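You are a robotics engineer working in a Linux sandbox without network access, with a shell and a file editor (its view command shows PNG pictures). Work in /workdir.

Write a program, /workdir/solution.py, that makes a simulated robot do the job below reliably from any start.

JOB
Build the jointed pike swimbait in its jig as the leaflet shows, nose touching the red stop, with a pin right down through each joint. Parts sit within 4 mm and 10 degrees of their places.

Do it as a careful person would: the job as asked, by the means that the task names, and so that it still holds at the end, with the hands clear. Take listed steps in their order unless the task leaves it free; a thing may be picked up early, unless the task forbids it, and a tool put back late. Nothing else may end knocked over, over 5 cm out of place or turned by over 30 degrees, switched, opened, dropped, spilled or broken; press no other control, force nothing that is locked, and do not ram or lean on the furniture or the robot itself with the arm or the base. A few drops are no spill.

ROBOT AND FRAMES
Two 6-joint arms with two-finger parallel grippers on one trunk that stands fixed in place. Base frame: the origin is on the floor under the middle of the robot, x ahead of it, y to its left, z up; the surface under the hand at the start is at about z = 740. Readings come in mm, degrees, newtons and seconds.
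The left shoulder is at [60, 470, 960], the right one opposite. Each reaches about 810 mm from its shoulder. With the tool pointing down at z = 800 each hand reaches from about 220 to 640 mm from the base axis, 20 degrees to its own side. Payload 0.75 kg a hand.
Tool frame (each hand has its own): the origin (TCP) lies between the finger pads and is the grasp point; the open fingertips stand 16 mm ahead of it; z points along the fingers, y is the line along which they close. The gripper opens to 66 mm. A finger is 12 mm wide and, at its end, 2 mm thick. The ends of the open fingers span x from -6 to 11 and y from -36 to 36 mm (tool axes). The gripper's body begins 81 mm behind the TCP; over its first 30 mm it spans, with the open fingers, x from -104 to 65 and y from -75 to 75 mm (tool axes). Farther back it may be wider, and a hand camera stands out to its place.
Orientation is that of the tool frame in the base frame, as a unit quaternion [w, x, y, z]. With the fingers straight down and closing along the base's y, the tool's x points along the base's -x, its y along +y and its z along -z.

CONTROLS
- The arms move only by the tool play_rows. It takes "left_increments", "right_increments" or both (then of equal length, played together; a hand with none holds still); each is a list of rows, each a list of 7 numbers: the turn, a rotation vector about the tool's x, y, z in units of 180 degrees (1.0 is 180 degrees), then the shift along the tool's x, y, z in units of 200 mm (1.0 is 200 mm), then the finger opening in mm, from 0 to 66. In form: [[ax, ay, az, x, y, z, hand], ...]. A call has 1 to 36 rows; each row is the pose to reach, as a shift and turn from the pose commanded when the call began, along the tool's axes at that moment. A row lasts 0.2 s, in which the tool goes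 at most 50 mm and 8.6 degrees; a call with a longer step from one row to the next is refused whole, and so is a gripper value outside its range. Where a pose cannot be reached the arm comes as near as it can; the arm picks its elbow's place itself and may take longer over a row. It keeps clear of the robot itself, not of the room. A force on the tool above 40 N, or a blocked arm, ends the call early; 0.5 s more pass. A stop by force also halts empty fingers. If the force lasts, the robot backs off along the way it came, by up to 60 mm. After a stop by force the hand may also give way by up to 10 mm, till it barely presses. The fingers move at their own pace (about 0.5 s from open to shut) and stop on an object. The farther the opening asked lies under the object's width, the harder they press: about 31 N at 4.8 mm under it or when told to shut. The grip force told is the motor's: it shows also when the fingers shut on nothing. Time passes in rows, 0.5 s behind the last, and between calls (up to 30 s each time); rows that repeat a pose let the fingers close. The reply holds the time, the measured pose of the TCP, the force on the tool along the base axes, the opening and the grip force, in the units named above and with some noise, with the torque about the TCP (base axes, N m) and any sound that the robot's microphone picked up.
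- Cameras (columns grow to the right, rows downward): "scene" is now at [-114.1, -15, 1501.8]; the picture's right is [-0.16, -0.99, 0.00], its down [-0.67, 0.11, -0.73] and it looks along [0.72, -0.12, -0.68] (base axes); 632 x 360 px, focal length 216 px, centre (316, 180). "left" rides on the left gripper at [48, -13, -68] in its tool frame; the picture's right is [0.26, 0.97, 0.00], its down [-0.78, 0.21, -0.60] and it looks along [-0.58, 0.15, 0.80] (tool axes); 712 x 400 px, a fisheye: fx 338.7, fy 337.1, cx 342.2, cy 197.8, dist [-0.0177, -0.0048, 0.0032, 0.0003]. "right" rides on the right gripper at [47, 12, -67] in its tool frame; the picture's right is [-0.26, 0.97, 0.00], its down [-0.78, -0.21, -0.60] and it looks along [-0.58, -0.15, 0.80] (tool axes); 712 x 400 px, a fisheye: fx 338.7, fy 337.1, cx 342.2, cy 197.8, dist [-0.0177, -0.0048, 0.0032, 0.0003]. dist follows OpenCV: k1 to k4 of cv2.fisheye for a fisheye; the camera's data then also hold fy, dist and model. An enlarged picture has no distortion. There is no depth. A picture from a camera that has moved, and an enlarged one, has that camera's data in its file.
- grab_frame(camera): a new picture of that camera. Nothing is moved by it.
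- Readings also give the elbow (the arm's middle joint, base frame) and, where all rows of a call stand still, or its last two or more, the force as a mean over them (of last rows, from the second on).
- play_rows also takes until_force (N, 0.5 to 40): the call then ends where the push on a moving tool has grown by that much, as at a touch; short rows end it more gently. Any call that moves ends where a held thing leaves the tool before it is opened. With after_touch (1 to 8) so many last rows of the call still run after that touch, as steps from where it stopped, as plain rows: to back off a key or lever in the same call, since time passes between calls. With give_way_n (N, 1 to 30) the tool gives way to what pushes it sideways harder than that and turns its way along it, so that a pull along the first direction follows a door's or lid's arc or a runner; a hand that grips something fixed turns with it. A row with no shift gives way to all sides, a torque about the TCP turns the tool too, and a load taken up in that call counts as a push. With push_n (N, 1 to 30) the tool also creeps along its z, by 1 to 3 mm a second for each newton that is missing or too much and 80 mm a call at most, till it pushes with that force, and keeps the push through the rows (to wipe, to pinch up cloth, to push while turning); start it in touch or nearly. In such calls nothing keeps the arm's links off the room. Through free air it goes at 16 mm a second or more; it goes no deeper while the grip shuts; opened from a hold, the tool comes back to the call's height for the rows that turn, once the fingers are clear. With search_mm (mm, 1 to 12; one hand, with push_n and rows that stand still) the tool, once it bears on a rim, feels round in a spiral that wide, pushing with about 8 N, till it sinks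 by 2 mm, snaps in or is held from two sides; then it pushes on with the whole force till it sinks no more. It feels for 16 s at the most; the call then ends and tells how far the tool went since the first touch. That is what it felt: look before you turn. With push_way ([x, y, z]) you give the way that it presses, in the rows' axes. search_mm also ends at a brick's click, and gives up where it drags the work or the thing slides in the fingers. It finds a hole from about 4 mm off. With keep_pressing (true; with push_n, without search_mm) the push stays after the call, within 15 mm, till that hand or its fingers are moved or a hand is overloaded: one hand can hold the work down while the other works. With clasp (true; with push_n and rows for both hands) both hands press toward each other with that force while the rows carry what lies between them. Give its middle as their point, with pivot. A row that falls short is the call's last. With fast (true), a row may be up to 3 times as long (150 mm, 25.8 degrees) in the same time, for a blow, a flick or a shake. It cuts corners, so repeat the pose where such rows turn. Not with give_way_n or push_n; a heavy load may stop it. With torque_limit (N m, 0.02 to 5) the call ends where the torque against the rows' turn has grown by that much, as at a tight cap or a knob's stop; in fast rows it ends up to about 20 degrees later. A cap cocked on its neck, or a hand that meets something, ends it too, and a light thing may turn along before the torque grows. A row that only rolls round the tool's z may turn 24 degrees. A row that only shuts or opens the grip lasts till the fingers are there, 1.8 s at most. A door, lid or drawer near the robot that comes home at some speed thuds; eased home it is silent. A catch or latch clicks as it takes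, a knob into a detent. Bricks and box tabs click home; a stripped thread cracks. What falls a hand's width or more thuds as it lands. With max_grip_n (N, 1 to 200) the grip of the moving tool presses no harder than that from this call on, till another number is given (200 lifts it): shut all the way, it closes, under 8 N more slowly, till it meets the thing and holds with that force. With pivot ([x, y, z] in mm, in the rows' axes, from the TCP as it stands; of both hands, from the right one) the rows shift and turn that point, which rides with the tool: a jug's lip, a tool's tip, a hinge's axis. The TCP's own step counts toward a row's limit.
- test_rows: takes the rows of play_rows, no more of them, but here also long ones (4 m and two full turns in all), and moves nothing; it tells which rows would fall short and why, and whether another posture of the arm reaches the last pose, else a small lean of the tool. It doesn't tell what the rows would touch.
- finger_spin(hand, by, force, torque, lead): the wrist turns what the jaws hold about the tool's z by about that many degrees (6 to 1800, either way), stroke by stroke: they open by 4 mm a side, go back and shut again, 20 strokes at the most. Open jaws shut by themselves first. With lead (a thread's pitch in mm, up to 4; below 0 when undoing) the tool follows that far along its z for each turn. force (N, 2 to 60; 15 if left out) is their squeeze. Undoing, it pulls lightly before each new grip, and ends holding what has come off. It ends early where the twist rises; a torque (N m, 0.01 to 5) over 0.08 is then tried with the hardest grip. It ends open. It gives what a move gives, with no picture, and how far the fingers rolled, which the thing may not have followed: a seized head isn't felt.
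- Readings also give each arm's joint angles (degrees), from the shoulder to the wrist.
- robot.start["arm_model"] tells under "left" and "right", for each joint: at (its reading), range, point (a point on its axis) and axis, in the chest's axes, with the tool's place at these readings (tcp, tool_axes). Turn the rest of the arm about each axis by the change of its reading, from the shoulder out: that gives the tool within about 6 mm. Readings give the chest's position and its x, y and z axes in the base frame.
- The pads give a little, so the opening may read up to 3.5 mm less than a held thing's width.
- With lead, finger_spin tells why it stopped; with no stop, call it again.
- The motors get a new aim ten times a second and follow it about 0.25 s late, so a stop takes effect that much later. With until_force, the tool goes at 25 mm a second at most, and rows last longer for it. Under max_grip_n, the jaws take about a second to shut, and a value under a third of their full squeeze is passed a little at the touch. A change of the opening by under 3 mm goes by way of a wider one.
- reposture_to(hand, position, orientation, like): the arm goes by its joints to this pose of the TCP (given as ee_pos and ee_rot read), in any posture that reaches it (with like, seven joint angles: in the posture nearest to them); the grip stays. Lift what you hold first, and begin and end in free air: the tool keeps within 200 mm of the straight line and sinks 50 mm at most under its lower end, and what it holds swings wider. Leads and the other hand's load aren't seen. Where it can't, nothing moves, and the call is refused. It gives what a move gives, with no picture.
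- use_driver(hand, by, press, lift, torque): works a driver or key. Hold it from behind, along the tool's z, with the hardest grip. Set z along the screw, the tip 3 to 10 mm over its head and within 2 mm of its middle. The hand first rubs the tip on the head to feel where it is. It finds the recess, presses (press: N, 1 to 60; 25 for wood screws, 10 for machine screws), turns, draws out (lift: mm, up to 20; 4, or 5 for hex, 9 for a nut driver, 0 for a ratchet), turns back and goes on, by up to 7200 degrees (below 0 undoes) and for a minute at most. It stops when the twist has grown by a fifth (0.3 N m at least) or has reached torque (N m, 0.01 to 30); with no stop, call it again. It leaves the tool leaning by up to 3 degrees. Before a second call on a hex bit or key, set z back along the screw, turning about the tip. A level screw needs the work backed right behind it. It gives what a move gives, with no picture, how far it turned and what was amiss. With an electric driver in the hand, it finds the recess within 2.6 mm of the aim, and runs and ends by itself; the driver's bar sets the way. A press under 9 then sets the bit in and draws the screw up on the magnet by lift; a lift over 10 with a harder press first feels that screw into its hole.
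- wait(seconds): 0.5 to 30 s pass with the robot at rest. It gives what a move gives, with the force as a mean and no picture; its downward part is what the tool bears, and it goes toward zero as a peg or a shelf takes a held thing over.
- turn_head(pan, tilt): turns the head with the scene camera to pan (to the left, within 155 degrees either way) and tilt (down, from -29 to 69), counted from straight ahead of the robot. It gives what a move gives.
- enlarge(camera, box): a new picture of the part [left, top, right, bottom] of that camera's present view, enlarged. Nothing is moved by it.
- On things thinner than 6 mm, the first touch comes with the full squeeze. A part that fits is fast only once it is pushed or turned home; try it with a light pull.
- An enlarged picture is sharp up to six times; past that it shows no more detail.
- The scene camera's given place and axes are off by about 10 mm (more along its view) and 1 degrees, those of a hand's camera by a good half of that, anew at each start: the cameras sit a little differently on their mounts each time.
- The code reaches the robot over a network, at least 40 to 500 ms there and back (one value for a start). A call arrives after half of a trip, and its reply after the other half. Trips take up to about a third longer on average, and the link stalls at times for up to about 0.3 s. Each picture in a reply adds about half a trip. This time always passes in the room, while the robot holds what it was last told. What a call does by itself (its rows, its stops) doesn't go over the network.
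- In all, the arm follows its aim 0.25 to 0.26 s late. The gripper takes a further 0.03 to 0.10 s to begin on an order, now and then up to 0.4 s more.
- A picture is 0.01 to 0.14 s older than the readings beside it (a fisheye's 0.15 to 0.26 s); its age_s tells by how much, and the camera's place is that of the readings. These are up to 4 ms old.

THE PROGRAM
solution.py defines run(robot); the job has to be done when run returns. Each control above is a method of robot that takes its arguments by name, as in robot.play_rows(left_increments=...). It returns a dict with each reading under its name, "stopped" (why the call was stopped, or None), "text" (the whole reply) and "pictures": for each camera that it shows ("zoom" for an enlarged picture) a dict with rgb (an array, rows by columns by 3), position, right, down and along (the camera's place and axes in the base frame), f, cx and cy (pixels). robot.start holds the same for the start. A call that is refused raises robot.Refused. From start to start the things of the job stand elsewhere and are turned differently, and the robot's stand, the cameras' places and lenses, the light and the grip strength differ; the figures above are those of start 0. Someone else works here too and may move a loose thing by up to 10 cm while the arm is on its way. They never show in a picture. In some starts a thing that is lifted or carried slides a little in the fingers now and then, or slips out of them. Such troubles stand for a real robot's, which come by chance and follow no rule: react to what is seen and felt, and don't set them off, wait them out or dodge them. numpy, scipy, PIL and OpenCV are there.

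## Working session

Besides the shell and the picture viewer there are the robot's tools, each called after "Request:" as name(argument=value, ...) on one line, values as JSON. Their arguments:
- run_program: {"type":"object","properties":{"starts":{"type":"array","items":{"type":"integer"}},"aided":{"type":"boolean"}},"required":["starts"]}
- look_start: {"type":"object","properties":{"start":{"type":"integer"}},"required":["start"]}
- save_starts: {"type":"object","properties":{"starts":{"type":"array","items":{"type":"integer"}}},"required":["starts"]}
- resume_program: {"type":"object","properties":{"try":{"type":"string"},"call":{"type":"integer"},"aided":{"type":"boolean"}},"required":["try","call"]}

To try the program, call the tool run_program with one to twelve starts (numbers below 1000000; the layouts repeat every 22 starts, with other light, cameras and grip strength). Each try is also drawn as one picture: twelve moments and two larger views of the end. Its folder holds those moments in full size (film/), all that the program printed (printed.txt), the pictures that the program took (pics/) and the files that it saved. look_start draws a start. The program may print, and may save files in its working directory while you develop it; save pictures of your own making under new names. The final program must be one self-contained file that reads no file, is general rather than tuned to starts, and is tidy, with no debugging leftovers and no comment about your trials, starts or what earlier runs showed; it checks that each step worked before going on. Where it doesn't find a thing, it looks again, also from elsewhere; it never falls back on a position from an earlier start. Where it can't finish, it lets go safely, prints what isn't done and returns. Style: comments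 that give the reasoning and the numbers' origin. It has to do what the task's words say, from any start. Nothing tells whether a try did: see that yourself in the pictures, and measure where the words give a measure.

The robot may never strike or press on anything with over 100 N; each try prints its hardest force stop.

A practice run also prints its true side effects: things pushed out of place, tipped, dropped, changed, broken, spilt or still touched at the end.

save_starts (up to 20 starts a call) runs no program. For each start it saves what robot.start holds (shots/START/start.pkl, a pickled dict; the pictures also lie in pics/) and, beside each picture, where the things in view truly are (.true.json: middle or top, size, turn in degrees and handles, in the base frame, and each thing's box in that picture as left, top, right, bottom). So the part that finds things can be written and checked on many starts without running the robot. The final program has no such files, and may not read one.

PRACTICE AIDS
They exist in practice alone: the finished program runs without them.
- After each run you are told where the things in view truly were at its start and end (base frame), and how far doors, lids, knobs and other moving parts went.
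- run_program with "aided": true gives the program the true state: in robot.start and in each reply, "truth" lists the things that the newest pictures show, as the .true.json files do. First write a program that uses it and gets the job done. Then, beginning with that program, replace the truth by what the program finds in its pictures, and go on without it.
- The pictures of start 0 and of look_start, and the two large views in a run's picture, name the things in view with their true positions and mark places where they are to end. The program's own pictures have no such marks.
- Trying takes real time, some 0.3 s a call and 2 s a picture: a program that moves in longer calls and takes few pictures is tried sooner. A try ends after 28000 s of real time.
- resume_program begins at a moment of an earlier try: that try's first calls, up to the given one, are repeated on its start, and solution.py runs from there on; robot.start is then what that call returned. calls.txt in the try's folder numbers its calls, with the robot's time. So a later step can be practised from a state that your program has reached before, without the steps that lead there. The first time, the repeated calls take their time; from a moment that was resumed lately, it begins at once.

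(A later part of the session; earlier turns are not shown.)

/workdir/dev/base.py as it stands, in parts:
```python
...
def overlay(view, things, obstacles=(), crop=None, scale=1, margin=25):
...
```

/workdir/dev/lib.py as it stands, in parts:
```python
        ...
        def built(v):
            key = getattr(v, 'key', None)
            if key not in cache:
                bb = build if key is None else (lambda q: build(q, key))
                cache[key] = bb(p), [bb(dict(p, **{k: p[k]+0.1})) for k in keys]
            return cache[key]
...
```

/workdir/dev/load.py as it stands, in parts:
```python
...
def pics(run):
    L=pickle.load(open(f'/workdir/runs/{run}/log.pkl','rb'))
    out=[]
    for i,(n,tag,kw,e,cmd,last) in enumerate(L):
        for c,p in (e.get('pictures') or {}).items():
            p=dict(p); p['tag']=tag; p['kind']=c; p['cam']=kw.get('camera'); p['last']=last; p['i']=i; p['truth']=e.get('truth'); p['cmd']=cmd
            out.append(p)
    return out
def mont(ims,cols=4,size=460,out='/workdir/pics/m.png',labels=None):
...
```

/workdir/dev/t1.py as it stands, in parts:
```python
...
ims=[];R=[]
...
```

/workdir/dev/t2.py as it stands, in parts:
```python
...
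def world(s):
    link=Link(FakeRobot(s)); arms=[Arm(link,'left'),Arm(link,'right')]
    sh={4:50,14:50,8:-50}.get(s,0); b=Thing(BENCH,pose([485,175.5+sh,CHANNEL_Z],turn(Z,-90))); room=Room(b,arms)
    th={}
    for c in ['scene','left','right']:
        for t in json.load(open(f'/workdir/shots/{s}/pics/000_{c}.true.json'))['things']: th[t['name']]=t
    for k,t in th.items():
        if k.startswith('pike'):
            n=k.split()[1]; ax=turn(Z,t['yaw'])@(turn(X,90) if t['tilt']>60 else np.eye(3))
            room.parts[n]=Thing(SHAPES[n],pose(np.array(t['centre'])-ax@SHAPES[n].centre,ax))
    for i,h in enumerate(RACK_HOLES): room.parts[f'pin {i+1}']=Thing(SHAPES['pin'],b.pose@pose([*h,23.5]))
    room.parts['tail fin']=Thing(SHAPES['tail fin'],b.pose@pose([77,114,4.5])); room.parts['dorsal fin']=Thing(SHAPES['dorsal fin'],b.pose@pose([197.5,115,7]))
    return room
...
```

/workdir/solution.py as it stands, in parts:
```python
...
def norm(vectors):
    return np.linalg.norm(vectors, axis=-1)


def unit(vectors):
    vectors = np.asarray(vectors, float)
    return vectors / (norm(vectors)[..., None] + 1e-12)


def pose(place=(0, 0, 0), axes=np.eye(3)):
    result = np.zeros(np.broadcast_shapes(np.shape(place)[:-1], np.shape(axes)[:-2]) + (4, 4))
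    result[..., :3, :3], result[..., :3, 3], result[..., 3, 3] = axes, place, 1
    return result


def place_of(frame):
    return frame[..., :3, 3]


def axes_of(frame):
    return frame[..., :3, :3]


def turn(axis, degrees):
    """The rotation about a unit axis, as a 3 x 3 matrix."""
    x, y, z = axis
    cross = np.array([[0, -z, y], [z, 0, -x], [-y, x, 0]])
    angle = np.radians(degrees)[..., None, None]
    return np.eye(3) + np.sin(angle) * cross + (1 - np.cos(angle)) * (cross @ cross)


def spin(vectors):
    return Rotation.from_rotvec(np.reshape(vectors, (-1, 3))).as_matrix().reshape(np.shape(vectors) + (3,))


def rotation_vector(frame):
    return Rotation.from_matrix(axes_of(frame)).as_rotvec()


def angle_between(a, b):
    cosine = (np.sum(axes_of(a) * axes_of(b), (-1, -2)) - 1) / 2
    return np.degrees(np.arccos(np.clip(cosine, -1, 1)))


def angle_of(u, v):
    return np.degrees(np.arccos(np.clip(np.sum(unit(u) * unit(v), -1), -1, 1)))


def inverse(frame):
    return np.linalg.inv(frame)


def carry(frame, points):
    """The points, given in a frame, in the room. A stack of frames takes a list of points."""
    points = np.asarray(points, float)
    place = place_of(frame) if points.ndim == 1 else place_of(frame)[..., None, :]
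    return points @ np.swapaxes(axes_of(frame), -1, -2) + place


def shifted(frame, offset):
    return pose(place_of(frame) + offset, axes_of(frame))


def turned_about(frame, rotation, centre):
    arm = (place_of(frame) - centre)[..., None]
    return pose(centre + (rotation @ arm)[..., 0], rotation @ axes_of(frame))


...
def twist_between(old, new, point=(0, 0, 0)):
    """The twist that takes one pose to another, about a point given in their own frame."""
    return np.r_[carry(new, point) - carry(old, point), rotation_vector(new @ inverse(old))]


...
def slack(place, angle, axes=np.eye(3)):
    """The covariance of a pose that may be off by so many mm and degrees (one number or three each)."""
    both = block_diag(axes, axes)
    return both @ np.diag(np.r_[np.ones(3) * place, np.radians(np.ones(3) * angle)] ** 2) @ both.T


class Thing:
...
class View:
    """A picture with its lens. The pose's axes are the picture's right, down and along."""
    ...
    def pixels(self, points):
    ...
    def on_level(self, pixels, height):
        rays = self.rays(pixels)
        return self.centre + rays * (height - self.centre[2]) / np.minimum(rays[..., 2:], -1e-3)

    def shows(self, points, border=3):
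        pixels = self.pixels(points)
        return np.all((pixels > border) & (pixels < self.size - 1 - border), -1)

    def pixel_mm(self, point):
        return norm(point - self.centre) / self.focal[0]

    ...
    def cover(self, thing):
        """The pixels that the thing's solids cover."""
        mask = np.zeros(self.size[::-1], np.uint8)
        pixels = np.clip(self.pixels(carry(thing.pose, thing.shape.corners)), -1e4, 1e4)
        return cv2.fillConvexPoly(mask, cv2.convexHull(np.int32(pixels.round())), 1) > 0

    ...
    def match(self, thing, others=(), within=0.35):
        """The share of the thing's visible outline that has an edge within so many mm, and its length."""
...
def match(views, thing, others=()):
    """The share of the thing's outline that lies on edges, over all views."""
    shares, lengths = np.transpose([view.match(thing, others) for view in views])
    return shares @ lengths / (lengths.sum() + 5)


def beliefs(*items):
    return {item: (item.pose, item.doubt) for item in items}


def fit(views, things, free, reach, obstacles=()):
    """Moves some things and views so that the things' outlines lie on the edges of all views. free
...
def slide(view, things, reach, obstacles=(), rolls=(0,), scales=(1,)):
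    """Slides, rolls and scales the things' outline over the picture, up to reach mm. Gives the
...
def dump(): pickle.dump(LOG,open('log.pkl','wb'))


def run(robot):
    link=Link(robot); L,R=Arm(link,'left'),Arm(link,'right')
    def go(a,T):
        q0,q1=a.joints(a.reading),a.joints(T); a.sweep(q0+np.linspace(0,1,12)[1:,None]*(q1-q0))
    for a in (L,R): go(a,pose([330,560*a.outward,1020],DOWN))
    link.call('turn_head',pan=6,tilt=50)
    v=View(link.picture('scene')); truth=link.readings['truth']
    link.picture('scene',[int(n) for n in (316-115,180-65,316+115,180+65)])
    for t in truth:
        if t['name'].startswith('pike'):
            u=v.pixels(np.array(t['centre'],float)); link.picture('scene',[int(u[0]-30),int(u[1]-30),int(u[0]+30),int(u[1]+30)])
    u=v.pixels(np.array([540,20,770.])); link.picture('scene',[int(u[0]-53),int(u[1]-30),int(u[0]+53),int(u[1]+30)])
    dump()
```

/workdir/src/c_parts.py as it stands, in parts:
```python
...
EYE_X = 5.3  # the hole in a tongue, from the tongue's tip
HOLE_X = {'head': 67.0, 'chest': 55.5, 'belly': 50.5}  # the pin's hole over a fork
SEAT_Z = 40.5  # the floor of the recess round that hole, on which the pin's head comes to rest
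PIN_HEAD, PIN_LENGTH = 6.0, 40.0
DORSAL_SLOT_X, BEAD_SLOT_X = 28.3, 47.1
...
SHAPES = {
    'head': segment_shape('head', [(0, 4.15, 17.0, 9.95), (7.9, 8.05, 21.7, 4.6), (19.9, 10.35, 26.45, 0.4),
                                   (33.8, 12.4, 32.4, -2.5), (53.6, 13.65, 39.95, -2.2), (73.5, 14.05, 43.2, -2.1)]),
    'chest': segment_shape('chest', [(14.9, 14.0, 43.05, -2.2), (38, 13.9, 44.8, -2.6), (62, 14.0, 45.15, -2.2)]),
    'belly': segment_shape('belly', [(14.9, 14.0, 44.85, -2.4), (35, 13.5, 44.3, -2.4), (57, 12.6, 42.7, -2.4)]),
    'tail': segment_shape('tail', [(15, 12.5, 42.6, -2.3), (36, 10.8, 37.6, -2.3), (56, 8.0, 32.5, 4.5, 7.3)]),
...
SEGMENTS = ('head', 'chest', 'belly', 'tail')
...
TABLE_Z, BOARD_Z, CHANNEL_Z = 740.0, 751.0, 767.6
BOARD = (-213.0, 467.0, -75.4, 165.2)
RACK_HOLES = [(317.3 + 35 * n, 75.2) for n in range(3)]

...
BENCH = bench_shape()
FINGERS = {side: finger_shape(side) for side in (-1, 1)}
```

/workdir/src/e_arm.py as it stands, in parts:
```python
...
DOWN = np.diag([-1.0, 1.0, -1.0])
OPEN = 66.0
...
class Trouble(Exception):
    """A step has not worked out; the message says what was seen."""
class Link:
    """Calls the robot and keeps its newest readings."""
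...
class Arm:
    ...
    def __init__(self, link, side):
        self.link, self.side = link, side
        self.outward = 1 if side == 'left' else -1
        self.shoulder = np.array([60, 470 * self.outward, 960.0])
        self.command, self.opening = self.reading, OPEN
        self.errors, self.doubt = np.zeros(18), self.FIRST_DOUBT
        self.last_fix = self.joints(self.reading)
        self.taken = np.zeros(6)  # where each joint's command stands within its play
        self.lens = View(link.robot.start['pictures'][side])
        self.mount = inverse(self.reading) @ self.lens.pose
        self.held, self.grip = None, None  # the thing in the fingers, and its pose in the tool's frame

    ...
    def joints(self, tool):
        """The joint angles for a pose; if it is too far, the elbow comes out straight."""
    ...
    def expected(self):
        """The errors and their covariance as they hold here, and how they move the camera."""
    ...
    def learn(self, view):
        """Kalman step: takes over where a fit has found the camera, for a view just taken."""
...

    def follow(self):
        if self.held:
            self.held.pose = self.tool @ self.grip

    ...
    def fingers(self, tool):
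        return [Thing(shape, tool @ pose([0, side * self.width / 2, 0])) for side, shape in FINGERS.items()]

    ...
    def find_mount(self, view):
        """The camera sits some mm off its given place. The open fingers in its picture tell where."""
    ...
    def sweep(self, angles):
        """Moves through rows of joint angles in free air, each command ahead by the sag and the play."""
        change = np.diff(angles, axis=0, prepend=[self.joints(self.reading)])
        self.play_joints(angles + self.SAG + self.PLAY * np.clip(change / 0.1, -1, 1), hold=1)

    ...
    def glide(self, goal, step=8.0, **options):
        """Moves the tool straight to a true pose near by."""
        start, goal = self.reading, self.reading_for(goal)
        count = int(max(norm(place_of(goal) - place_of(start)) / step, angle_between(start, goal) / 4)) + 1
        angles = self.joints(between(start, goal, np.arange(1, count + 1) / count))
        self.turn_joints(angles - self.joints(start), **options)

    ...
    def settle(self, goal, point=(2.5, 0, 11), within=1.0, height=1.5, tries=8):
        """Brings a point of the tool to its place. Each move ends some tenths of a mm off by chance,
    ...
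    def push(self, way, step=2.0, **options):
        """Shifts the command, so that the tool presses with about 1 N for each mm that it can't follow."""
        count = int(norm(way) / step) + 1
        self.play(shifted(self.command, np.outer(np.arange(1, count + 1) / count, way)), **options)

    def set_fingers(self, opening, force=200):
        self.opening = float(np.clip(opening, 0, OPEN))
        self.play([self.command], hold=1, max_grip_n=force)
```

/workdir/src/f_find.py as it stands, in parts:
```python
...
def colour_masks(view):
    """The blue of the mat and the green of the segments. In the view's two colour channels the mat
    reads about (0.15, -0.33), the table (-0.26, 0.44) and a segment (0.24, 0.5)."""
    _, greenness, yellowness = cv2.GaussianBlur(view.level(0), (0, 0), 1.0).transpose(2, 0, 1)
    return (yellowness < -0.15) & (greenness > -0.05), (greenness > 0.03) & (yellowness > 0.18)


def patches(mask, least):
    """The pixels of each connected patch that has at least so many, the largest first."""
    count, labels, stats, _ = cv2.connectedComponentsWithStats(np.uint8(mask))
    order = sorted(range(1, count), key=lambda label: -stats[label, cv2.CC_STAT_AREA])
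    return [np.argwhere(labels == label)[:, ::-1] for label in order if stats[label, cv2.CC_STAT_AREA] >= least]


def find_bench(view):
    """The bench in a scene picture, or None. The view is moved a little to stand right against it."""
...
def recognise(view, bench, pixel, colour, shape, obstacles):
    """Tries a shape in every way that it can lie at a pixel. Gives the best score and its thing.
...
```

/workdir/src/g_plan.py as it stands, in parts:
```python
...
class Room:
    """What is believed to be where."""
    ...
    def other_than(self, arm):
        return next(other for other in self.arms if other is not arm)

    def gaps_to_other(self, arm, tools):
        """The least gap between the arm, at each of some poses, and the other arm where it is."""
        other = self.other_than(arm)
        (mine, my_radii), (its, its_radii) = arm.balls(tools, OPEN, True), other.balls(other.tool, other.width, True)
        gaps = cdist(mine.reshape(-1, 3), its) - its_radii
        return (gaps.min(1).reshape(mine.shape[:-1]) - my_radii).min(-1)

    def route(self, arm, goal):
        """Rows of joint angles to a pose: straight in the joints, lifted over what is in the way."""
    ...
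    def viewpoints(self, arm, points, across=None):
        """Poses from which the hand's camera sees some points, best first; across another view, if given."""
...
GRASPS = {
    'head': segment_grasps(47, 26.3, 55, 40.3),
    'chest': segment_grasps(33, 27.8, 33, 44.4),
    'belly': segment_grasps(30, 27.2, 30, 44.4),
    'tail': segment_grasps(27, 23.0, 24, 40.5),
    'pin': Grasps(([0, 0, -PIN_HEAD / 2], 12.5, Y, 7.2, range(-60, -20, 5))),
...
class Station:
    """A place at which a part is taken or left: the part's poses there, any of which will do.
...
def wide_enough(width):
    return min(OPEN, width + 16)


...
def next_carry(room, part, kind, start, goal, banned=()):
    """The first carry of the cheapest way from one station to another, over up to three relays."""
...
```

```bash
cd /workdir
cat > src/h_hands.py <<'E'


# ---------------------------------------------------------------------------------------------
# Looking, travelling, taking and leaving.
# ---------------------------------------------------------------------------------------------


def kind_of(name):
    return name.rstrip(' 123')


class Hands:
    """Both arms and the cameras at work in the room."""

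    def __init__(self, robot):
        self.link = Link(robot)
        self.arms = [Arm(self.link, side) for side in ('left', 'right')]
        self.room = None
        self.scene_fix = np.eye(4)  # takes the scene camera's given pose to the one that suits the bench
        self.built = []  # the names of the parts that are in their places

    @property
    def anchors(self):
        return [self.room.bench, *(self.room.parts[name] for name in self.built)]

    # ----- travelling

    def travel(self, arm, goal):
        """Takes a hand through free air to a pose; the other hand makes way if need be."""
        angles = self.room.route(arm, goal)
        other = self.room.other_than(arm)
        if angles is None and not self.is_parked(other):
            self.park(other)
            angles = self.room.route(arm, goal)
        if angles is None:
            raise Trouble(f'no free way for the {arm.side} arm')
        arm.sweep(angles)
        self.check_hold(arm)

    @staticmethod
    def parking(arm):
        """Beside the table's work area and out of the scene camera's view of it."""
        return pose([330, 540 * arm.outward, 1000], DOWN)

    def is_parked(self, arm):
        return norm(place_of(arm.reading) - place_of(self.parking(arm))) < 80

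    def park(self, arm):
        if not self.is_parked(arm):
            angles = self.room.route(arm, self.parking(arm)) if self.room else None
            if angles is None:
                start, end = arm.joints(arm.reading), arm.joints(self.parking(arm))
                angles = start + np.linspace(0, 1, 13)[1:, None] * (end - start)
            arm.sweep(angles)

    def make_room(self, arm, tools):
        """Parks the other hand if it is near any of the poses that this one is going to."""
        if self.room.gaps_to_other(arm, np.array(tools)).min() < 30:
            self.park(self.room.other_than(arm))

    # ----- the scene camera

    def scene_view(self, point, width):
        lens = View(self.link.picture('scene')) if self.scene_lens is None else self.scene_lens
        middle, half = lens.pixels(carry(inverse(self.scene_fix), point)), width / 2 / lens.pixel_mm(point)
        half = np.array([half, half * lens.size[1] / lens.size[0]])
        middle = np.clip(middle, half, lens.size - half)
        view = View(self.link.picture('scene', [int(n) for n in (*(middle - half), *(middle + half))]))
        view.pose = self.scene_fix @ view.pose
        return view

    def find_room(self):
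        """Finds the bench, looking straight ahead first, and notes the parts that stand in its holders."""
        for pan, tilt in ((5, 50), (-15, 45), (25, 45), (5, 60)):
            self.link.call('turn_head', pan=pan, tilt=tilt)
            self.scene_lens = View(self.link.picture('scene'))
            mats = patches(colour_masks(self.scene_lens)[0], 300)
            for middle in (self.scene_lens.on_level(mat.mean(0), BOARD_Z) for mat in mats):
                if not 250 < middle[0] < 900:
                    continue
                view = self.scene_view(middle, 1100)
                given = view.pose
                bench = find_bench(view)
                if bench:
                    self.scene_fix, self.room = view.pose @ inverse(given), Room(bench, self.arms)
                    for name, place in HOLDERS.items():
                        self.room.parts[name] = Thing(SHAPES[kind_of(name)], bench.pose @ pose(place), slack([1, 1, 0.7], 4))
                    return view
        raise Trouble('the board with the jig is nowhere to be seen')

    def survey(self, overview=None):
        """Finds the segments that are not built in yet."""
        room = self.room
        if overview is None:
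            for arm in self.arms:
                self.park(arm)
            overview = self.scene_view(carry(room.bench.pose, [127, 20, 0]), 1100)
        wanted = [name for name in SEGMENTS if name not in self.built]
        for name in wanted:
            room.parts.pop(name, None)
        spots = self.green_spots(overview)
        while spots and wanted:
            view = self.scene_view(spots[0], 470)
            in_sight = [spot for spot in self.green_spots(view) if view.shows(spot, 60)]
            spots = [spot for spot in spots[1:] if not view.shows(spot, 70)]
            for _ in range(len(wanted) + len(in_sight)):
                if not in_sight or not wanted:
                    break
                spot = in_sight.pop(0)
                found = {name: recognise(view, room.bench, view.pixels(spot), self.free_green(view), SHAPES[name], room.things)
                         for name in wanted}
                name = max(found, key=lambda name: found[name][0])
                if found[name][0] > 0.55:
                    room.parts[name] = found[name][1]
                    wanted.remove(name)
                    # Two segments that touch make one patch: what is left of it is the other one.
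                    in_sight = [spot for spot in self.green_spots(view) if view.shows(spot, 60)]

    def free_green(self, view):
        green = colour_masks(view)[1]
        for name, part in self.room.parts.items():
            if name in SEGMENTS:
                green &= cv2.dilate(np.uint8(view.cover(part)), np.ones((5, 5))) == 0
        return green

    def green_spots(self, view):
        """The middles of green patches that no known segment explains and that aren't on the leaflet."""
        spots = []
        for patch in patches(self.free_green(view), 12):
            spot = view.on_level(patch.mean(0), BOARD_Z + 15)
            x, y, _ = carry(inverse(self.room.bench.pose), spot)
            if len(patch) * view.pixel_mm(spot) ** 2 > 200 and -260 < y < (190 if -190 < x < 430 else 300):
                spots.append(spot)
        return spots

    # ----- the hands' cameras

    def align(self, view, reach, rolls=(0,), scales=(1,)):
        """Moves a view till the bench and what is built lie right in it; tells how well they do."""
        believed, anchors, things = beliefs(view), self.anchors, self.room.things
        view.pose = inverse(slide(view, anchors, reach, things, rolls, scales)[0]) @ view.pose
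        if reach > 20:
            view.pose = inverse(slide(view, anchors, 12, things, (-2, 0, 2), (0.97, 1, 1.03))[0]) @ view.pose
        fit([view], anchors, believed, min(reach, 7), things)
        shares, lengths = np.transpose([view.match(anchor, things) for anchor in anchors])
        return shares @ lengths / (lengths.sum() + 20)

    def look(self, arm, point=None, width=None):
        """A picture from a hand, set right against the bench. The arm learns from it where it is."""
        view = arm.look(point, width)
        believed = view.pose, view.doubt
        # How far off the things ahead may show, from the doubt in the camera's place and aim.
        blur = np.sqrt(np.trace(view.doubt[:3, :3])) + 150 * np.sqrt(np.trace(view.doubt[3:, 3:]))
        for reach in (min(4 + 2 * blur, 60), 60):
            wide = reach > 20
            if self.align(view, reach, *([(-8, -4, 0, 4, 8), (0.92, 1, 1.08)] if wide else [])) > 0.4:
                arm.learn(view)
                break
            view.pose, view.doubt = believed
        return view

    def prepare(self, arm):
        """Finds the camera's mount, and the arm's errors from two views of the jig."""
        jig = carry(self.room.bench.pose, [[60 if arm.side == 'left' else 240, y, 0] for y in (-20, 20)])
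        arm.opening, sight, mounted = OPEN, None, False
        for looks in range(1, 6):
            self.travel(arm, next(tool for tool in self.room.viewpoints(arm, jig + 50 * Z, sight)))
            mounted = mounted or arm.find_mount(arm.look())
            sight = self.look(arm).pose[:3, 2]
            if mounted and looks >= 2 and arm.is_placed():
                return
        raise Trouble(f"the {arm.side} hand's camera can't make out the jig")

    def track(self, views, part, reach):
        """Fits a part that should be within reach mm of its believed pose; tells how well it shows."""
        believed, things = beliefs(part), self.room.things
        part.pose = slide(views[0], [part], reach, things)[0] @ part.pose
        fit(views, [part], believed, 3, things)
        return match(views, part, things)

    def measure_grip(self, arm, views):
        """The pads fix the held part across them; along them it may have shifted and turned."""
        part = arm.held
        part.doubt = slack([2.5, 0.8, 2.5], [3, 8, 3], axes_of(arm.tool))
        if self.track(views, part, 8) < 0.45:
            raise Trouble(f"the part in the {arm.side} hand isn't where it should be")
        arm.grip = inverse(arm.tool) @ part.pose

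    # ----- taking and leaving

    def check_hold(self, arm):
        if arm.held and arm.width < 0.3 * arm.held_width - 0.5:
            arm.held = None
            raise Trouble(f'a part has slipped out of the {arm.side} hand')

    def take(self, name, plan, rise):
        """Looks at a part from above its grasp, then grips and lifts it. False if it had moved."""
        arm, part, grasps = plan.arm, self.room.parts[name], GRASPS[kind_of(name)]
        planned = part.pose
        self.make_room(arm, [plan.take, shifted(plan.take, rise * Z)])
        arm.opening = OPEN
        self.travel(arm, shifted(plan.take, 55 * Z))
        views = [self.look(arm)]
        if name not in SEGMENTS:
            views = [self.look(arm, part.centre, 90)]
        else:
            part.doubt = part.doubt + slack(3, 2)
        if self.track(views, part, 12 if name in SEGMENTS else 3) < 0.55:
            del self.room.parts[name]
            return False
        point = carry(planned, grasps.points[plan.grasp])
        moved = carry(part.pose, grasps.points[plan.grasp]) - point
        goal = part.pose @ inverse(planned) @ plan.take if name in SEGMENTS else shifted(plan.take, moved)
        if norm(moved) > 8 or angle_between(goal, plan.take) > 10:
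            return False
        arm.opening = wide_enough(plan.width)
        arm.settle(shifted(goal, 28 * Z), within=2.5, height=6)
        arm.settle(shifted(goal, 6 * Z), within=1.5, height=3)
        arm.settle(goal, within=1.2, height=1.2)
        arm.set_fingers(0)
        if not plan.width - 4 < arm.width < plan.width + 3 or arm.width < 0.6:
            arm.set_fingers(wide_enough(plan.width))
            arm.glide(shifted(goal, 55 * Z))
            raise Trouble(f'the fingers shut to {arm.width:.1f} mm instead of on the {name}')
        # The pads have centred the part and turned it square to them.
        grip, point = inverse(arm.tool) @ part.pose, grasps.points[plan.grasp]
        if kind_of(name) == 'pin':
            swing = np.cross(grip[:3, 2], unit(grip[:3, 2] * [1, 0, 1]))
        else:
            swing = np.cross(axes_of(grip) @ grasps.poses[plan.grasp][:3, 1], Y)
        grip = shifted(turned_about(grip, spin(swing), carry(grip, point)), -carry(grip, point) * Y)
        arm.held, arm.grip, arm.held_width = part, grip, plan.width
        arm.glide(shifted(goal, 22 * Z), step=5)
        arm.glide(shifted(goal, rise * Z), step=15)
        self.check_hold(arm)
        return True

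    def release(self, arm, width):
        """Opens the fingers a little, where they are, and lifts them clear."""
        arm.held = None
        arm.set_fingers(wide_enough(width))
        arm.glide(shifted(arm.tool, 55 * Z), step=12)

    def lower(self, arm, place):
        """Lets the held part down on its place. The grip eases, so that the part can lie flat."""
        part = arm.held
        point = carry(arm.grip, part.pivot)
        for height, within in ((14, 2.0), (3, 1.0)):
            arm.settle(shifted(place, height * Z) @ inverse(arm.grip), point, within, height / 3 + 0.5)
        arm.glide(shifted(place, -1.5 * Z) @ inverse(arm.grip), step=2)
        arm.set_fingers(0, force=4)
E
cat > src/i_job.py <<'E'


# ---------------------------------------------------------------------------------------------
# The job, in the leaflet's order.
# ---------------------------------------------------------------------------------------------

STEPS = ('head', 'chest', 'pin 1', 'belly', 'pin 2', 'tail', 'pin 3', 'tail fin', 'dorsal fin')
SPINS = pose(axes=turn(Z, np.arange(0, 360, 10)))  # a pin may be turned any way about its shaft
ASKEW = list(itertools.product((0, -8, 8, -16, 16, -24, 24), (0, -12, 12, -24, 24)))

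# For each part that goes into a hole: its leading point, and how far that goes down from the rim.
ENTRIES = {'pin': ([0, 0, -PIN_LENGTH], PIN_LENGTH - PIN_HEAD), 'tail fin': ([0, 0, -10.3], 24.0),
           'dorsal fin': ([0, 0, -13], 14.0)}


class Job(Hands):
    def host_of(self, name):
        """The segment that a pin or fin goes into."""
        return SEGMENTS[int(name[-1]) - 1] if kind_of(name) == 'pin' else 'tail'

    def place_for(self, name):
        """Where a part belongs, going by where the parts before it have come to lie."""
        bench, parts = self.room.bench.pose, self.room.parts
        if name == 'head':
            return bench
        if name in SEGMENTS:
            ahead = SEGMENTS[SEGMENTS.index(name) - 1]
            x, y, _ = carry(inverse(bench) @ parts[ahead].pose, [HOLE_X[ahead], 0, 20])
            return bench @ pose([x - EYE_X, y, 0])
        host = self.host_of(name)
        spot = {'pin': [HOLE_X.get(host), 0, SEAT_Z + PIN_HEAD], 'tail fin': [BEAD_SLOT_X, 0, 21.6],
                'dorsal fin': [DORSAL_SLOT_X, 0, 40]}[kind_of(name)]
        return parts[host].pose @ pose(spot)

    def fetch(self, name, goal):
        """Gets a part into a hand that can bring it to a station, by way of relays if need be."""
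        for _ in range(8):
            if name not in self.room.parts:
                self.survey()
            if name not in self.room.parts:
                raise Trouble(f'the {name} is nowhere to be seen')
            part, kind = self.room.parts[name], kind_of(name)
            start = Station(part.pose @ SPINS) if kind == 'pin' else Station(part.pose, ASKEW)
            plan = next_carry(self.room, part, kind, start, goal)
            if not self.take(name, plan, 60):
                continue
            arm = plan.arm
            self.make_room(arm, [plan.leave, shifted(plan.leave, 60 * Z)])
            self.travel(arm, shifted(plan.leave, 52 * Z))
            if plan.station is goal:
                return plan
            self.measure_grip(arm, [self.look(arm)])
            self.lower(arm, plan.station.poses[0])
            self.release(arm, plan.width)
            part.pose, part.doubt = plan.station.poses[0], slack([3, 3, 1], 4)
        raise Trouble(f'the {name} keeps getting away')

    def add_segment(self, name):
        """Sets a segment down in the channel behind its place and slides it home."""
        # The tongue reaches 12 mm into the fork, and has to come down clear of it.
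        run_up = pose([7 if name == 'head' else 20, 0, 0])
        plan = self.fetch(name, Station(self.place_for(name) @ run_up))
        arm, part = plan.arm, self.room.parts[name]
        self.measure_grip(arm, [self.look(arm)])
        place = self.place_for(name)
        arm.settle(shifted(place @ run_up, 16 * Z) @ inverse(arm.grip), within=2.5, height=4)
        self.measure_grip(arm, [self.look(arm)])
        self.lower(arm, place @ run_up)
        self.slide_home(arm, place)
        self.release(arm, plan.width)
        part.pose, part.doubt = place, slack([3, 2, 0.3], [2, 0.5, 3], axes_of(place))
        self.track([self.look(arm)], part, 10)
        self.built.append(name)

    def slide_home(self, arm, place):
        """Slides the lightly held segment along the floor; at the end it slips a little in the fingers."""
        along = place[:3, 0]
        goal = shifted(place, -1.5 * Z - 1.5 * along) @ inverse(arm.grip)
        left = (place_of(arm.tool) - place_of(goal)) @ along
        for behind in [*np.arange(left - 6, 2, -6), 0, 0]:
            arm.glide(shifted(goal, behind * along), step=2)

    def watch(self, arm, points):
        """Brings the other hand to look at some points from the side."""
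        watcher = self.room.other_than(arm)
        watcher.opening = OPEN
        for tool in itertools.islice(self.room.viewpoints(watcher, points, points.mean(0) - place_of(arm.tool @ arm.mount)), 6):
            angles = self.room.route(watcher, tool)
            if angles is not None:
                watcher.sweep(angles)
                self.look(watcher)
                return watcher
        raise Trouble('the other hand finds no place to watch from')

    def sight(self, name, arm, watcher):
        """Measures the held part against the segment that it goes into, with both hands' cameras."""
        part, host = arm.held, self.room.parts[self.host_of(name)]
        middle = (part.centre + place_of(self.place_for(name))) / 2
        views = [self.look(hand, middle, 95) for hand in (watcher, arm)]
        self.measure_grip(arm, views)
        host.doubt = slack([1, 1, 0.2], [1, 0.3, 1], axes_of(host.pose))
        part.doubt = slack(1, 3)
        fit(views, [part, *self.anchors], beliefs(part, host, *views), 1, self.room.things)
        arm.grip = inverse(views[1].pose @ inverse(arm.mount)) @ part.pose
        arm.learn(views[1])
        return views

    def tool_for(self, name, arm, height):
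        """The tool's pose that holds the part so many mm straight over its place."""
        place = self.place_for(name)
        if kind_of(name) == 'pin':
            swing = spin(np.cross(arm.held.pose[:3, 2], place[:3, 2]))
            place = pose(place_of(place), swing @ axes_of(arm.held.pose))
        return place @ pose(height * Z) @ inverse(arm.grip)

    def add_insert(self, name):
        kind = kind_of(name)
        tip, depth = ENTRIES[kind]
        place = shifted(self.place_for(name), (6 if kind == 'pin' else 2) * Z)
        plan = self.fetch(name, Station(place @ SPINS if kind == 'pin' else place))
        arm, part = plan.arm, self.room.parts[name]
        self.look(arm)
        rim = carry(self.place_for(name), tip) + depth * Z
        watcher = self.watch(arm, np.array([rim + 4 * Z, rim + 15 * Z, rim + 30 * Z]))
        self.sight(name, arm, watcher)
        arm.settle(self.tool_for(name, arm, depth + 9), carry(arm.grip, tip), 1.0, 2.5)
        self.sight(name, arm, watcher)
        for _ in range(4):
            arm.settle(self.tool_for(name, arm, depth + 2.5), carry(arm.grip, tip), 0.5, 1.0, 12)
            self.sight(name, arm, watcher)
            if norm((carry(part.pose, tip) - carry(self.place_for(name), tip))[:2]) > 0.7:
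                continue
            arm.push(-7 * Z)
            self.sight(name, arm, watcher)
            if (carry(part.pose, tip) - carry(self.place_for(name), tip))[2] < depth - 2:
                break
            arm.glide(self.tool_for(name, arm, depth + 5))
        else:
            raise Trouble(f"the {name} doesn't find its hole")
        for height in [*np.arange(depth - 10, 4, -6), 4 if kind == 'pin' else 0]:
            arm.glide(self.tool_for(name, arm, height), step=2)
        self.sight(name, arm, watcher)
        self.release(arm, plan.width)
        part.pose, part.doubt = self.place_for(name), slack([0.5, 0.5, 5], 3)
        self.track([self.look(watcher, part.centre, 95)], part, 6)
        self.built.append(name)

    def begin(self):
        for arm in self.arms:
            self.park(arm)
        self.survey(self.find_room())
        for arm in reversed(self.arms):
            self.prepare(arm)
            if arm.side == 'right':
                self.park(arm)

    def step(self, name):
        if name in SEGMENTS:
            self.add_segment(name)
        else:
            self.add_insert(name)

    def work(self):
        if self.room is None:
            self.begin()
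        for name in STEPS:
            if name not in self.built:
                self.step(name)
        for arm in self.arms:
            self.park(arm)


def run(robot):
    Job(robot).work()
E
python3 - <<'E'
s=open('/workdir/src/c_parts.py').read()
s=s.replace("RACK_HOLES = [(317.3 + 35 * n, 75.2) for n in range(3)]","""HOLDERS = {'pin 1': (317.3, 75.2, 23.5), 'pin 2': (352.3, 75.2, 23.5), 'pin 3': (387.3, 75.2, 23.5),
           'tail fin': (77, 114.5, 4.5), 'dorsal fin': (197.5, 115, 7)}""")
open('/workdir/src/c_parts.py','w').write(s)
s=open('/workdir/dev/t2.py').read()
s=s.replace("for i,h in enumerate(RACK_HOLES): room.parts[f'pin {i+1}']=Thing(SHAPES['pin'],b.pose@pose([*h,23.5]))","for n,h in HOLDERS.items(): room.parts[n]=Thing(SHAPES[kind_of(n)],b.pose@pose(h))")
open('/workdir/dev/t2.py','w').write(s)
s=open('/workdir/src/e_arm.py').read()
s=s.replace("""    def follow(self):""","""    def is_placed(self):
        \"\"\"Whether the camera's place is known to a few mm here.\"\"\"
        _, doubt, effect = self.expected()
        return np.trace((effect @ doubt @ effect.T)[:3, :3]) < 4 ** 2

    def follow(self):""")
s=s.replace("""        self.held, self.grip = None, None  # the thing in the fingers, and its pose in the tool's frame""","""        # The thing in the fingers, its pose in the tool's frame and its width between them.
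        self.held, self.grip, self.held_width = None, None, None""")
open('/workdir/src/e_arm.py','w').write(s)
s=open('/workdir/src/h_hands.py').read()
s=s.replace("        lens = View(self.link.picture('scene')) if self.scene_lens is None else self.scene_lens\n","        lens = self.scene_lens\n").replace("        self.room = None\n","        self.room = self.scene_lens = None\n")
open('/workdir/src/h_hands.py','w').write(s)
E
cat > dev/dbg.py <<'E'
# ===== development trailer =====
import pickle, traceback, base64, zlib, os, time as _time, io as _io
np.set_printoptions(precision=1, suppress=True, linewidth=200)
class DBG: calls=0; job=None; n=0; pics=[]; out=None; resume=None; stop=None; truth={}
def note(*a):
    print('%4d %6.1f'%(DBG.calls,DBG.job.link.readings['time']),*a,file=DBG.out,flush=True)
def _b(P):
    if DBG.job.room is None: return place_of(P)
    P=inverse(DBG.job.room.bench.pose)@P; return '%s r%s'%(place_of(P),np.degrees(rotation_vector(P)))
def _name(t):
    return next((k for k,v in DBG.job.room.parts.items() if v is t),'?')
_call=Link.call
def call(self,control,**k):
    r=_call(self,control,**k); DBG.calls+=1
    for t in r.get('truth') or []: DBG.truth[t['name']]=t
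    if r.get('stopped') or 'sound' in r.get('text','') or 'heard' in r.get('text',''): note('REPLY',control,r.get('stopped'),[l for l in r['text'].splitlines() if not l.startswith(('left_','right_','chest','head','time'))])
    return r
Link.call=call
_picture=Link.picture
def picture(self,camera,box=None):
    p=_picture(self,camera,box); DBG.pics.append(dict(p,rgb=cv2.imencode('.png',np.asarray(p['rgb'],np.uint8))[1],cam=camera,call=DBG.calls,truth=self.readings.get('truth'))); return p
Link.picture=picture
_vinit=View.__init__
def vinit(self,p): _vinit(self,p); self.index=len(DBG.pics)-1
View.__init__=vinit
def keep(view,tag):
    room=DBG.job.room
    if view.index>=0: DBG.pics[view.index].update(pose=view.pose,tag=tag,bench=room.bench.pose,parts={k:t.pose for k,t in room.parts.items()},riders=[at for _,at in view.riders],doubt=view.doubt)
def wrap(cls,name,before=None,after=None):
    f=getattr(cls,name)
    def g(self,*a,**k):
        m=before(self,*a,**k) if before else None
        r=f(self,*a,**k)
        if after: after(self,r,m,*a,**k)
        return r
    setattr(cls,name,g)
def _F(a): return 'F%s w%.1f g%.0f'%(np.array(a.link.readings[a.side+'_wrist_force']),a.width,a.link.readings[a.side+'_grasp_force'])
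def _held(a): return (' held '+_b(a.held.pose)) if a.held else ''
def _miss(a,goal,point=(2.5,0,11)): return (carry(a.tool,point)-carry(goal,point))@axes_of(DBG.job.room.bench.pose)
wrap(Arm,'settle',lambda s,*a,**k:DBG.calls,lambda s,r,m,goal,point=(2.5,0,11),*a,**k:note('settle',s.side[0],r,DBG.calls-m,'miss',_miss(s,goal,point),_F(s)))
wrap(Arm,'glide',None,lambda s,r,m,goal,*a,**k:note('   glide',s.side[0],'miss',_miss(s,goal),_F(s),_held(s)))
wrap(Arm,'push',None,lambda s,r,m,*a,**k:note('   push',s.side[0],_F(s),_held(s)))
wrap(Arm,'set_fingers',None,lambda s,r,m,*a,**k:note('fingers',s.side[0],_F(s)))
wrap(Arm,'find_mount',None,lambda s,r,m,*a,**k:note('mount',s.side[0],r,place_of(s.mount)))
wrap(Hands,'travel',None,lambda s,r,m,a,goal:note('travel',a.side[0],_b(goal),'miss',_miss(a,goal),'q',a.joints(a.reading).round(),_F(a)))
wrap(Hands,'align',lambda s,v,*a,**k:v.pose,lambda s,r,m,v,reach,*a,**k:(note('   align pic',v.index,'reach %.0f score %.2f'%(reach,r),'moved',twist_between(m,v.pose,[0,0,120])*[1,1,1,57,57,57]),keep(v,'align')))
wrap(Hands,'track',lambda s,v,p,*a,**k:p.pose,lambda s,r,m,vs,p,*a,**k:(note('track',_name(p),'pics',[v.index for v in vs],'%.2f'%r,_b(p.pose),'moved',twist_between(m,p.pose,p.pivot)*[1,1,1,57,57,57]),[keep(v,'track') for v in vs]))
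wrap(Hands,'survey',None,lambda s,r,m,*a,**k:note('survey',*['%s %s;'%(n,_b(s.room.parts[n].pose)) for n in SEGMENTS if n in s.room.parts]))
wrap(Hands,'take',lambda s,n,p,*a,**k:note('take',n,p.arm.side,'grasp',p.grasp,'tilt %.0f>%.0f'%(angle_of(p.take[:3,2],-Z),angle_of(p.leave[:3,2],-Z)),'to',_b(p.station.poses[0])),None)
def _sighted(s,vs,m,name,arm,*a,**k):
    tip=ENTRIES[kind_of(name)][0]; B=axes_of(s.room.bench.pose)
    note('SIGHT',name,[v.index for v in vs],'tip',(carry(arm.held.pose,tip)-carry(s.place_for(name),tip))@B,'axis',np.degrees(arm.held.pose[:3,2]@B)[:2],'host',_b(s.room.parts[s.host_of(name)].pose),['%.2f'%v.match(arm.held,s.room.things)[0] for v in vs]); [keep(v,'sight') for v in vs]
wrap(Job,'sight',None,_sighted)
class _P(pickle.Pickler):
    def persistent_id(self,o):
        if isinstance(o,Link): return 'link'
        if o is BENCH: return 'bench'
        if isinstance(o,Shape): return next(('shape '+k for k,v in SHAPES.items() if v is o),None)
        if isinstance(o,type) and o.__name__ in('Job','Arm','Room','Thing','View','Shape'): return 'class '+o.__name__
    def reducer_override(self,o):
        if isinstance(o,(Job,Arm,Room,Thing,View,Shape)):
            d=dict(o.__dict__)
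            if isinstance(o,View): d.update(rgb=None,pyramid=None,fields={})
            return (object.__new__,(type(o),),d)
        return NotImplemented
def checkpoint(job,tag):
    f=_io.BytesIO(); _P(f).dump(job); open('state_%d.pkl'%DBG.calls,'wb').write(f.getvalue()); note('=== CHECKPOINT',tag)
def _step(s,name):
    checkpoint(s,name)
    if DBG.stop==name: raise SystemError('stop')
wrap(Job,'step',_step,None)
def run(robot):
    DBG.out=open('log.txt','w')
    if DBG.resume:
        link=Link(robot)
        class U(pickle.Unpickler):
            def persistent_load(self,k): return link if k=='link' else BENCH if k=='bench' else SHAPES[k[6:]] if k.startswith('shape') else globals()[k[6:]]
        DBG.calls,blob=DBG.resume; DBG.job=U(_io.BytesIO(zlib.decompress(base64.b64decode(blob)))).load()
    else: DBG.job=Job(robot)
    t0=_time.time()
    try: DBG.job.work()
    except SystemError: pass
    except Exception: note(traceback.format_exc()); print(traceback.format_exc()[-600:])
    finally:
        checkpoint(DBG.job,'end'); note('real %.0f s, %d pictures'%(_time.time()-t0,len(DBG.pics))); pickle.dump(DBG.pics,open('pics.pkl','wb'))
E
cat > dev/res.py <<'E'
"""python3 dev/res.py RUN CALL [code lines]: builds solution.py that goes on from a checkpoint"""
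import sys,base64,zlib,subprocess
b=base64.b64encode(zlib.compress(open(f'/workdir/runs/{sys.argv[1]}/state_{sys.argv[2]}.pkl','rb').read())).decode()
open('/workdir/dev/_resume.py','w').write(f'DBG.resume=({sys.argv[2]},"{b}")\n')
subprocess.run(['python3','/workdir/dev/build.py','dbg.py','_resume.py',*sys.argv[3:]])
E
cat > dev/show.py <<'E'
"""python3 dev/show.py RUN cols size idx[r] ... (r = raw, no overlay)"""
exec(open('/workdir/dev/base.py').read())
def load(run):
    P=pickle.load(open(f'/workdir/runs/{run}/pics.pkl','rb'))
    for p in P: p['rgb']=cv2.imdecode(p['rgb'],1)
    return P
def restore(p):
    v=View(p)
    if 'pose' not in p: return v,{}
    v.pose=p['pose']; v.doubt=p['doubt']; v.riders=[(s,at) for s,at in zip(FINGERS.values(),p['riders'])]
    T={'bench':Thing(BENCH,p['bench'])}; T.update({k:Thing(SHAPES[kind_of(k)],x) for k,x in p['parts'].items()})
    return v,T
if __name__=='__main__' and len(sys.argv)>4:
    P=load(sys.argv[1]); ims=[]
    for a in sys.argv[4:]:
        v,T=restore(P[int(a.rstrip('r'))])
        ims.append(v.rgb if a.endswith('r') or not T else overlay(v,[*T.values(),*(Thing(s,v.pose@at) for s,at in v.riders)]))
    mont(ims,int(sys.argv[2]),int(sys.argv[3]),labels=sys.argv[4:])
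E
python3 dev/build.py dbg.py "DBG.stop='belly'"
```

```text
1740 lines
```

Request:
run_program(starts=[0], aided=true)

```text
start 0: the program ran to its end; ended at 259 s after 168 calls; force stops 0; side effects: pk pin0 is still touched; picture: runs/016_start0/film.png
truly, at the start (base frame, mm): pike head middle [379.0, 300.0, 761.0], turned -109.0 degrees; pike chest segment middle [467.0, 223.0, 773.0], turned -5.0 degrees; pike belly segment middle [389.0, 1.0, 762.0], turned -178.0 degrees; pike tail segment middle [585.0, 369.0, 772.0], turned 75.0 degrees; hinge pin middle [559.0, -139.0, 772.0], turned -90.0 degrees; hinge pin middle [559.0, -209.0, 772.0], turned -90.0 degrees; tail fin middle [600.0, 72.0, 774.0], turned -90.0 degrees; dorsal fin middle [600.0, -22.0, 779.0], turned -90.0 degrees; swimbait jig middle [485.0, 47.0, 771.0], turned -90.0 degrees; swimbait board middle [530.0, 50.0, 756.0], turned -90.0 degrees; black lead middle [521.0, -415.0, 742.0]
truly, at the end (base frame, mm): pike head middle [484.0, 136.0, 790.0], turned -89.0 degrees; pike chest segment middle [487.0, 81.0, 791.0], turned -90.0 degrees; pike belly segment middle [389.0, 1.0, 762.0], turned -178.0 degrees; pike tail segment middle [585.0, 369.0, 772.0], turned 75.0 degrees; hinge pin middle [484.0, 107.0, 831.0], turned 0.0 degrees; hinge pin middle [559.0, -174.0, 772.0], turned -90.0 degrees; hinge pin middle [559.0, -209.0, 772.0], turned -90.0 degrees; tail fin middle [600.0, 72.0, 774.0], turned -90.0 degrees; dorsal fin middle [600.0, -22.0, 779.0], turned -90.0 degrees; swimbait jig middle [485.0, 48.0, 771.0], turned -90.0 degrees; swimbait board middle [530.0, 50.0, 756.0], turned -90.0 degrees; swimbait leaflet middle [762.0, 103.0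, 873.0], turned -90.0 degrees; yellow lead middle [520.0, 515.0, 742.0]
Traceback (most recent call last):
  File "solution.py", line 1733, in run
    try: DBG.job.work()
         ~~~~~~~~~~~~^^
  File "solution.py", line 1644, in work
    self.step(name)
    ~~~~~~~~~^^^^^^
  File "solution.py", line 1685, in g
    r=f(self,*a,**k)
  File "solution.py", line 1637, in step
    self.add_insert(name)
    ~~~~~~~~~~~~~~~^^^^^^
  File "solution.py", line 1615, in add_insert
    raise Trouble(f"the {name} doesn't find its hole")
<run_path>.Trouble: the pin 1 doesn't find its hole
```

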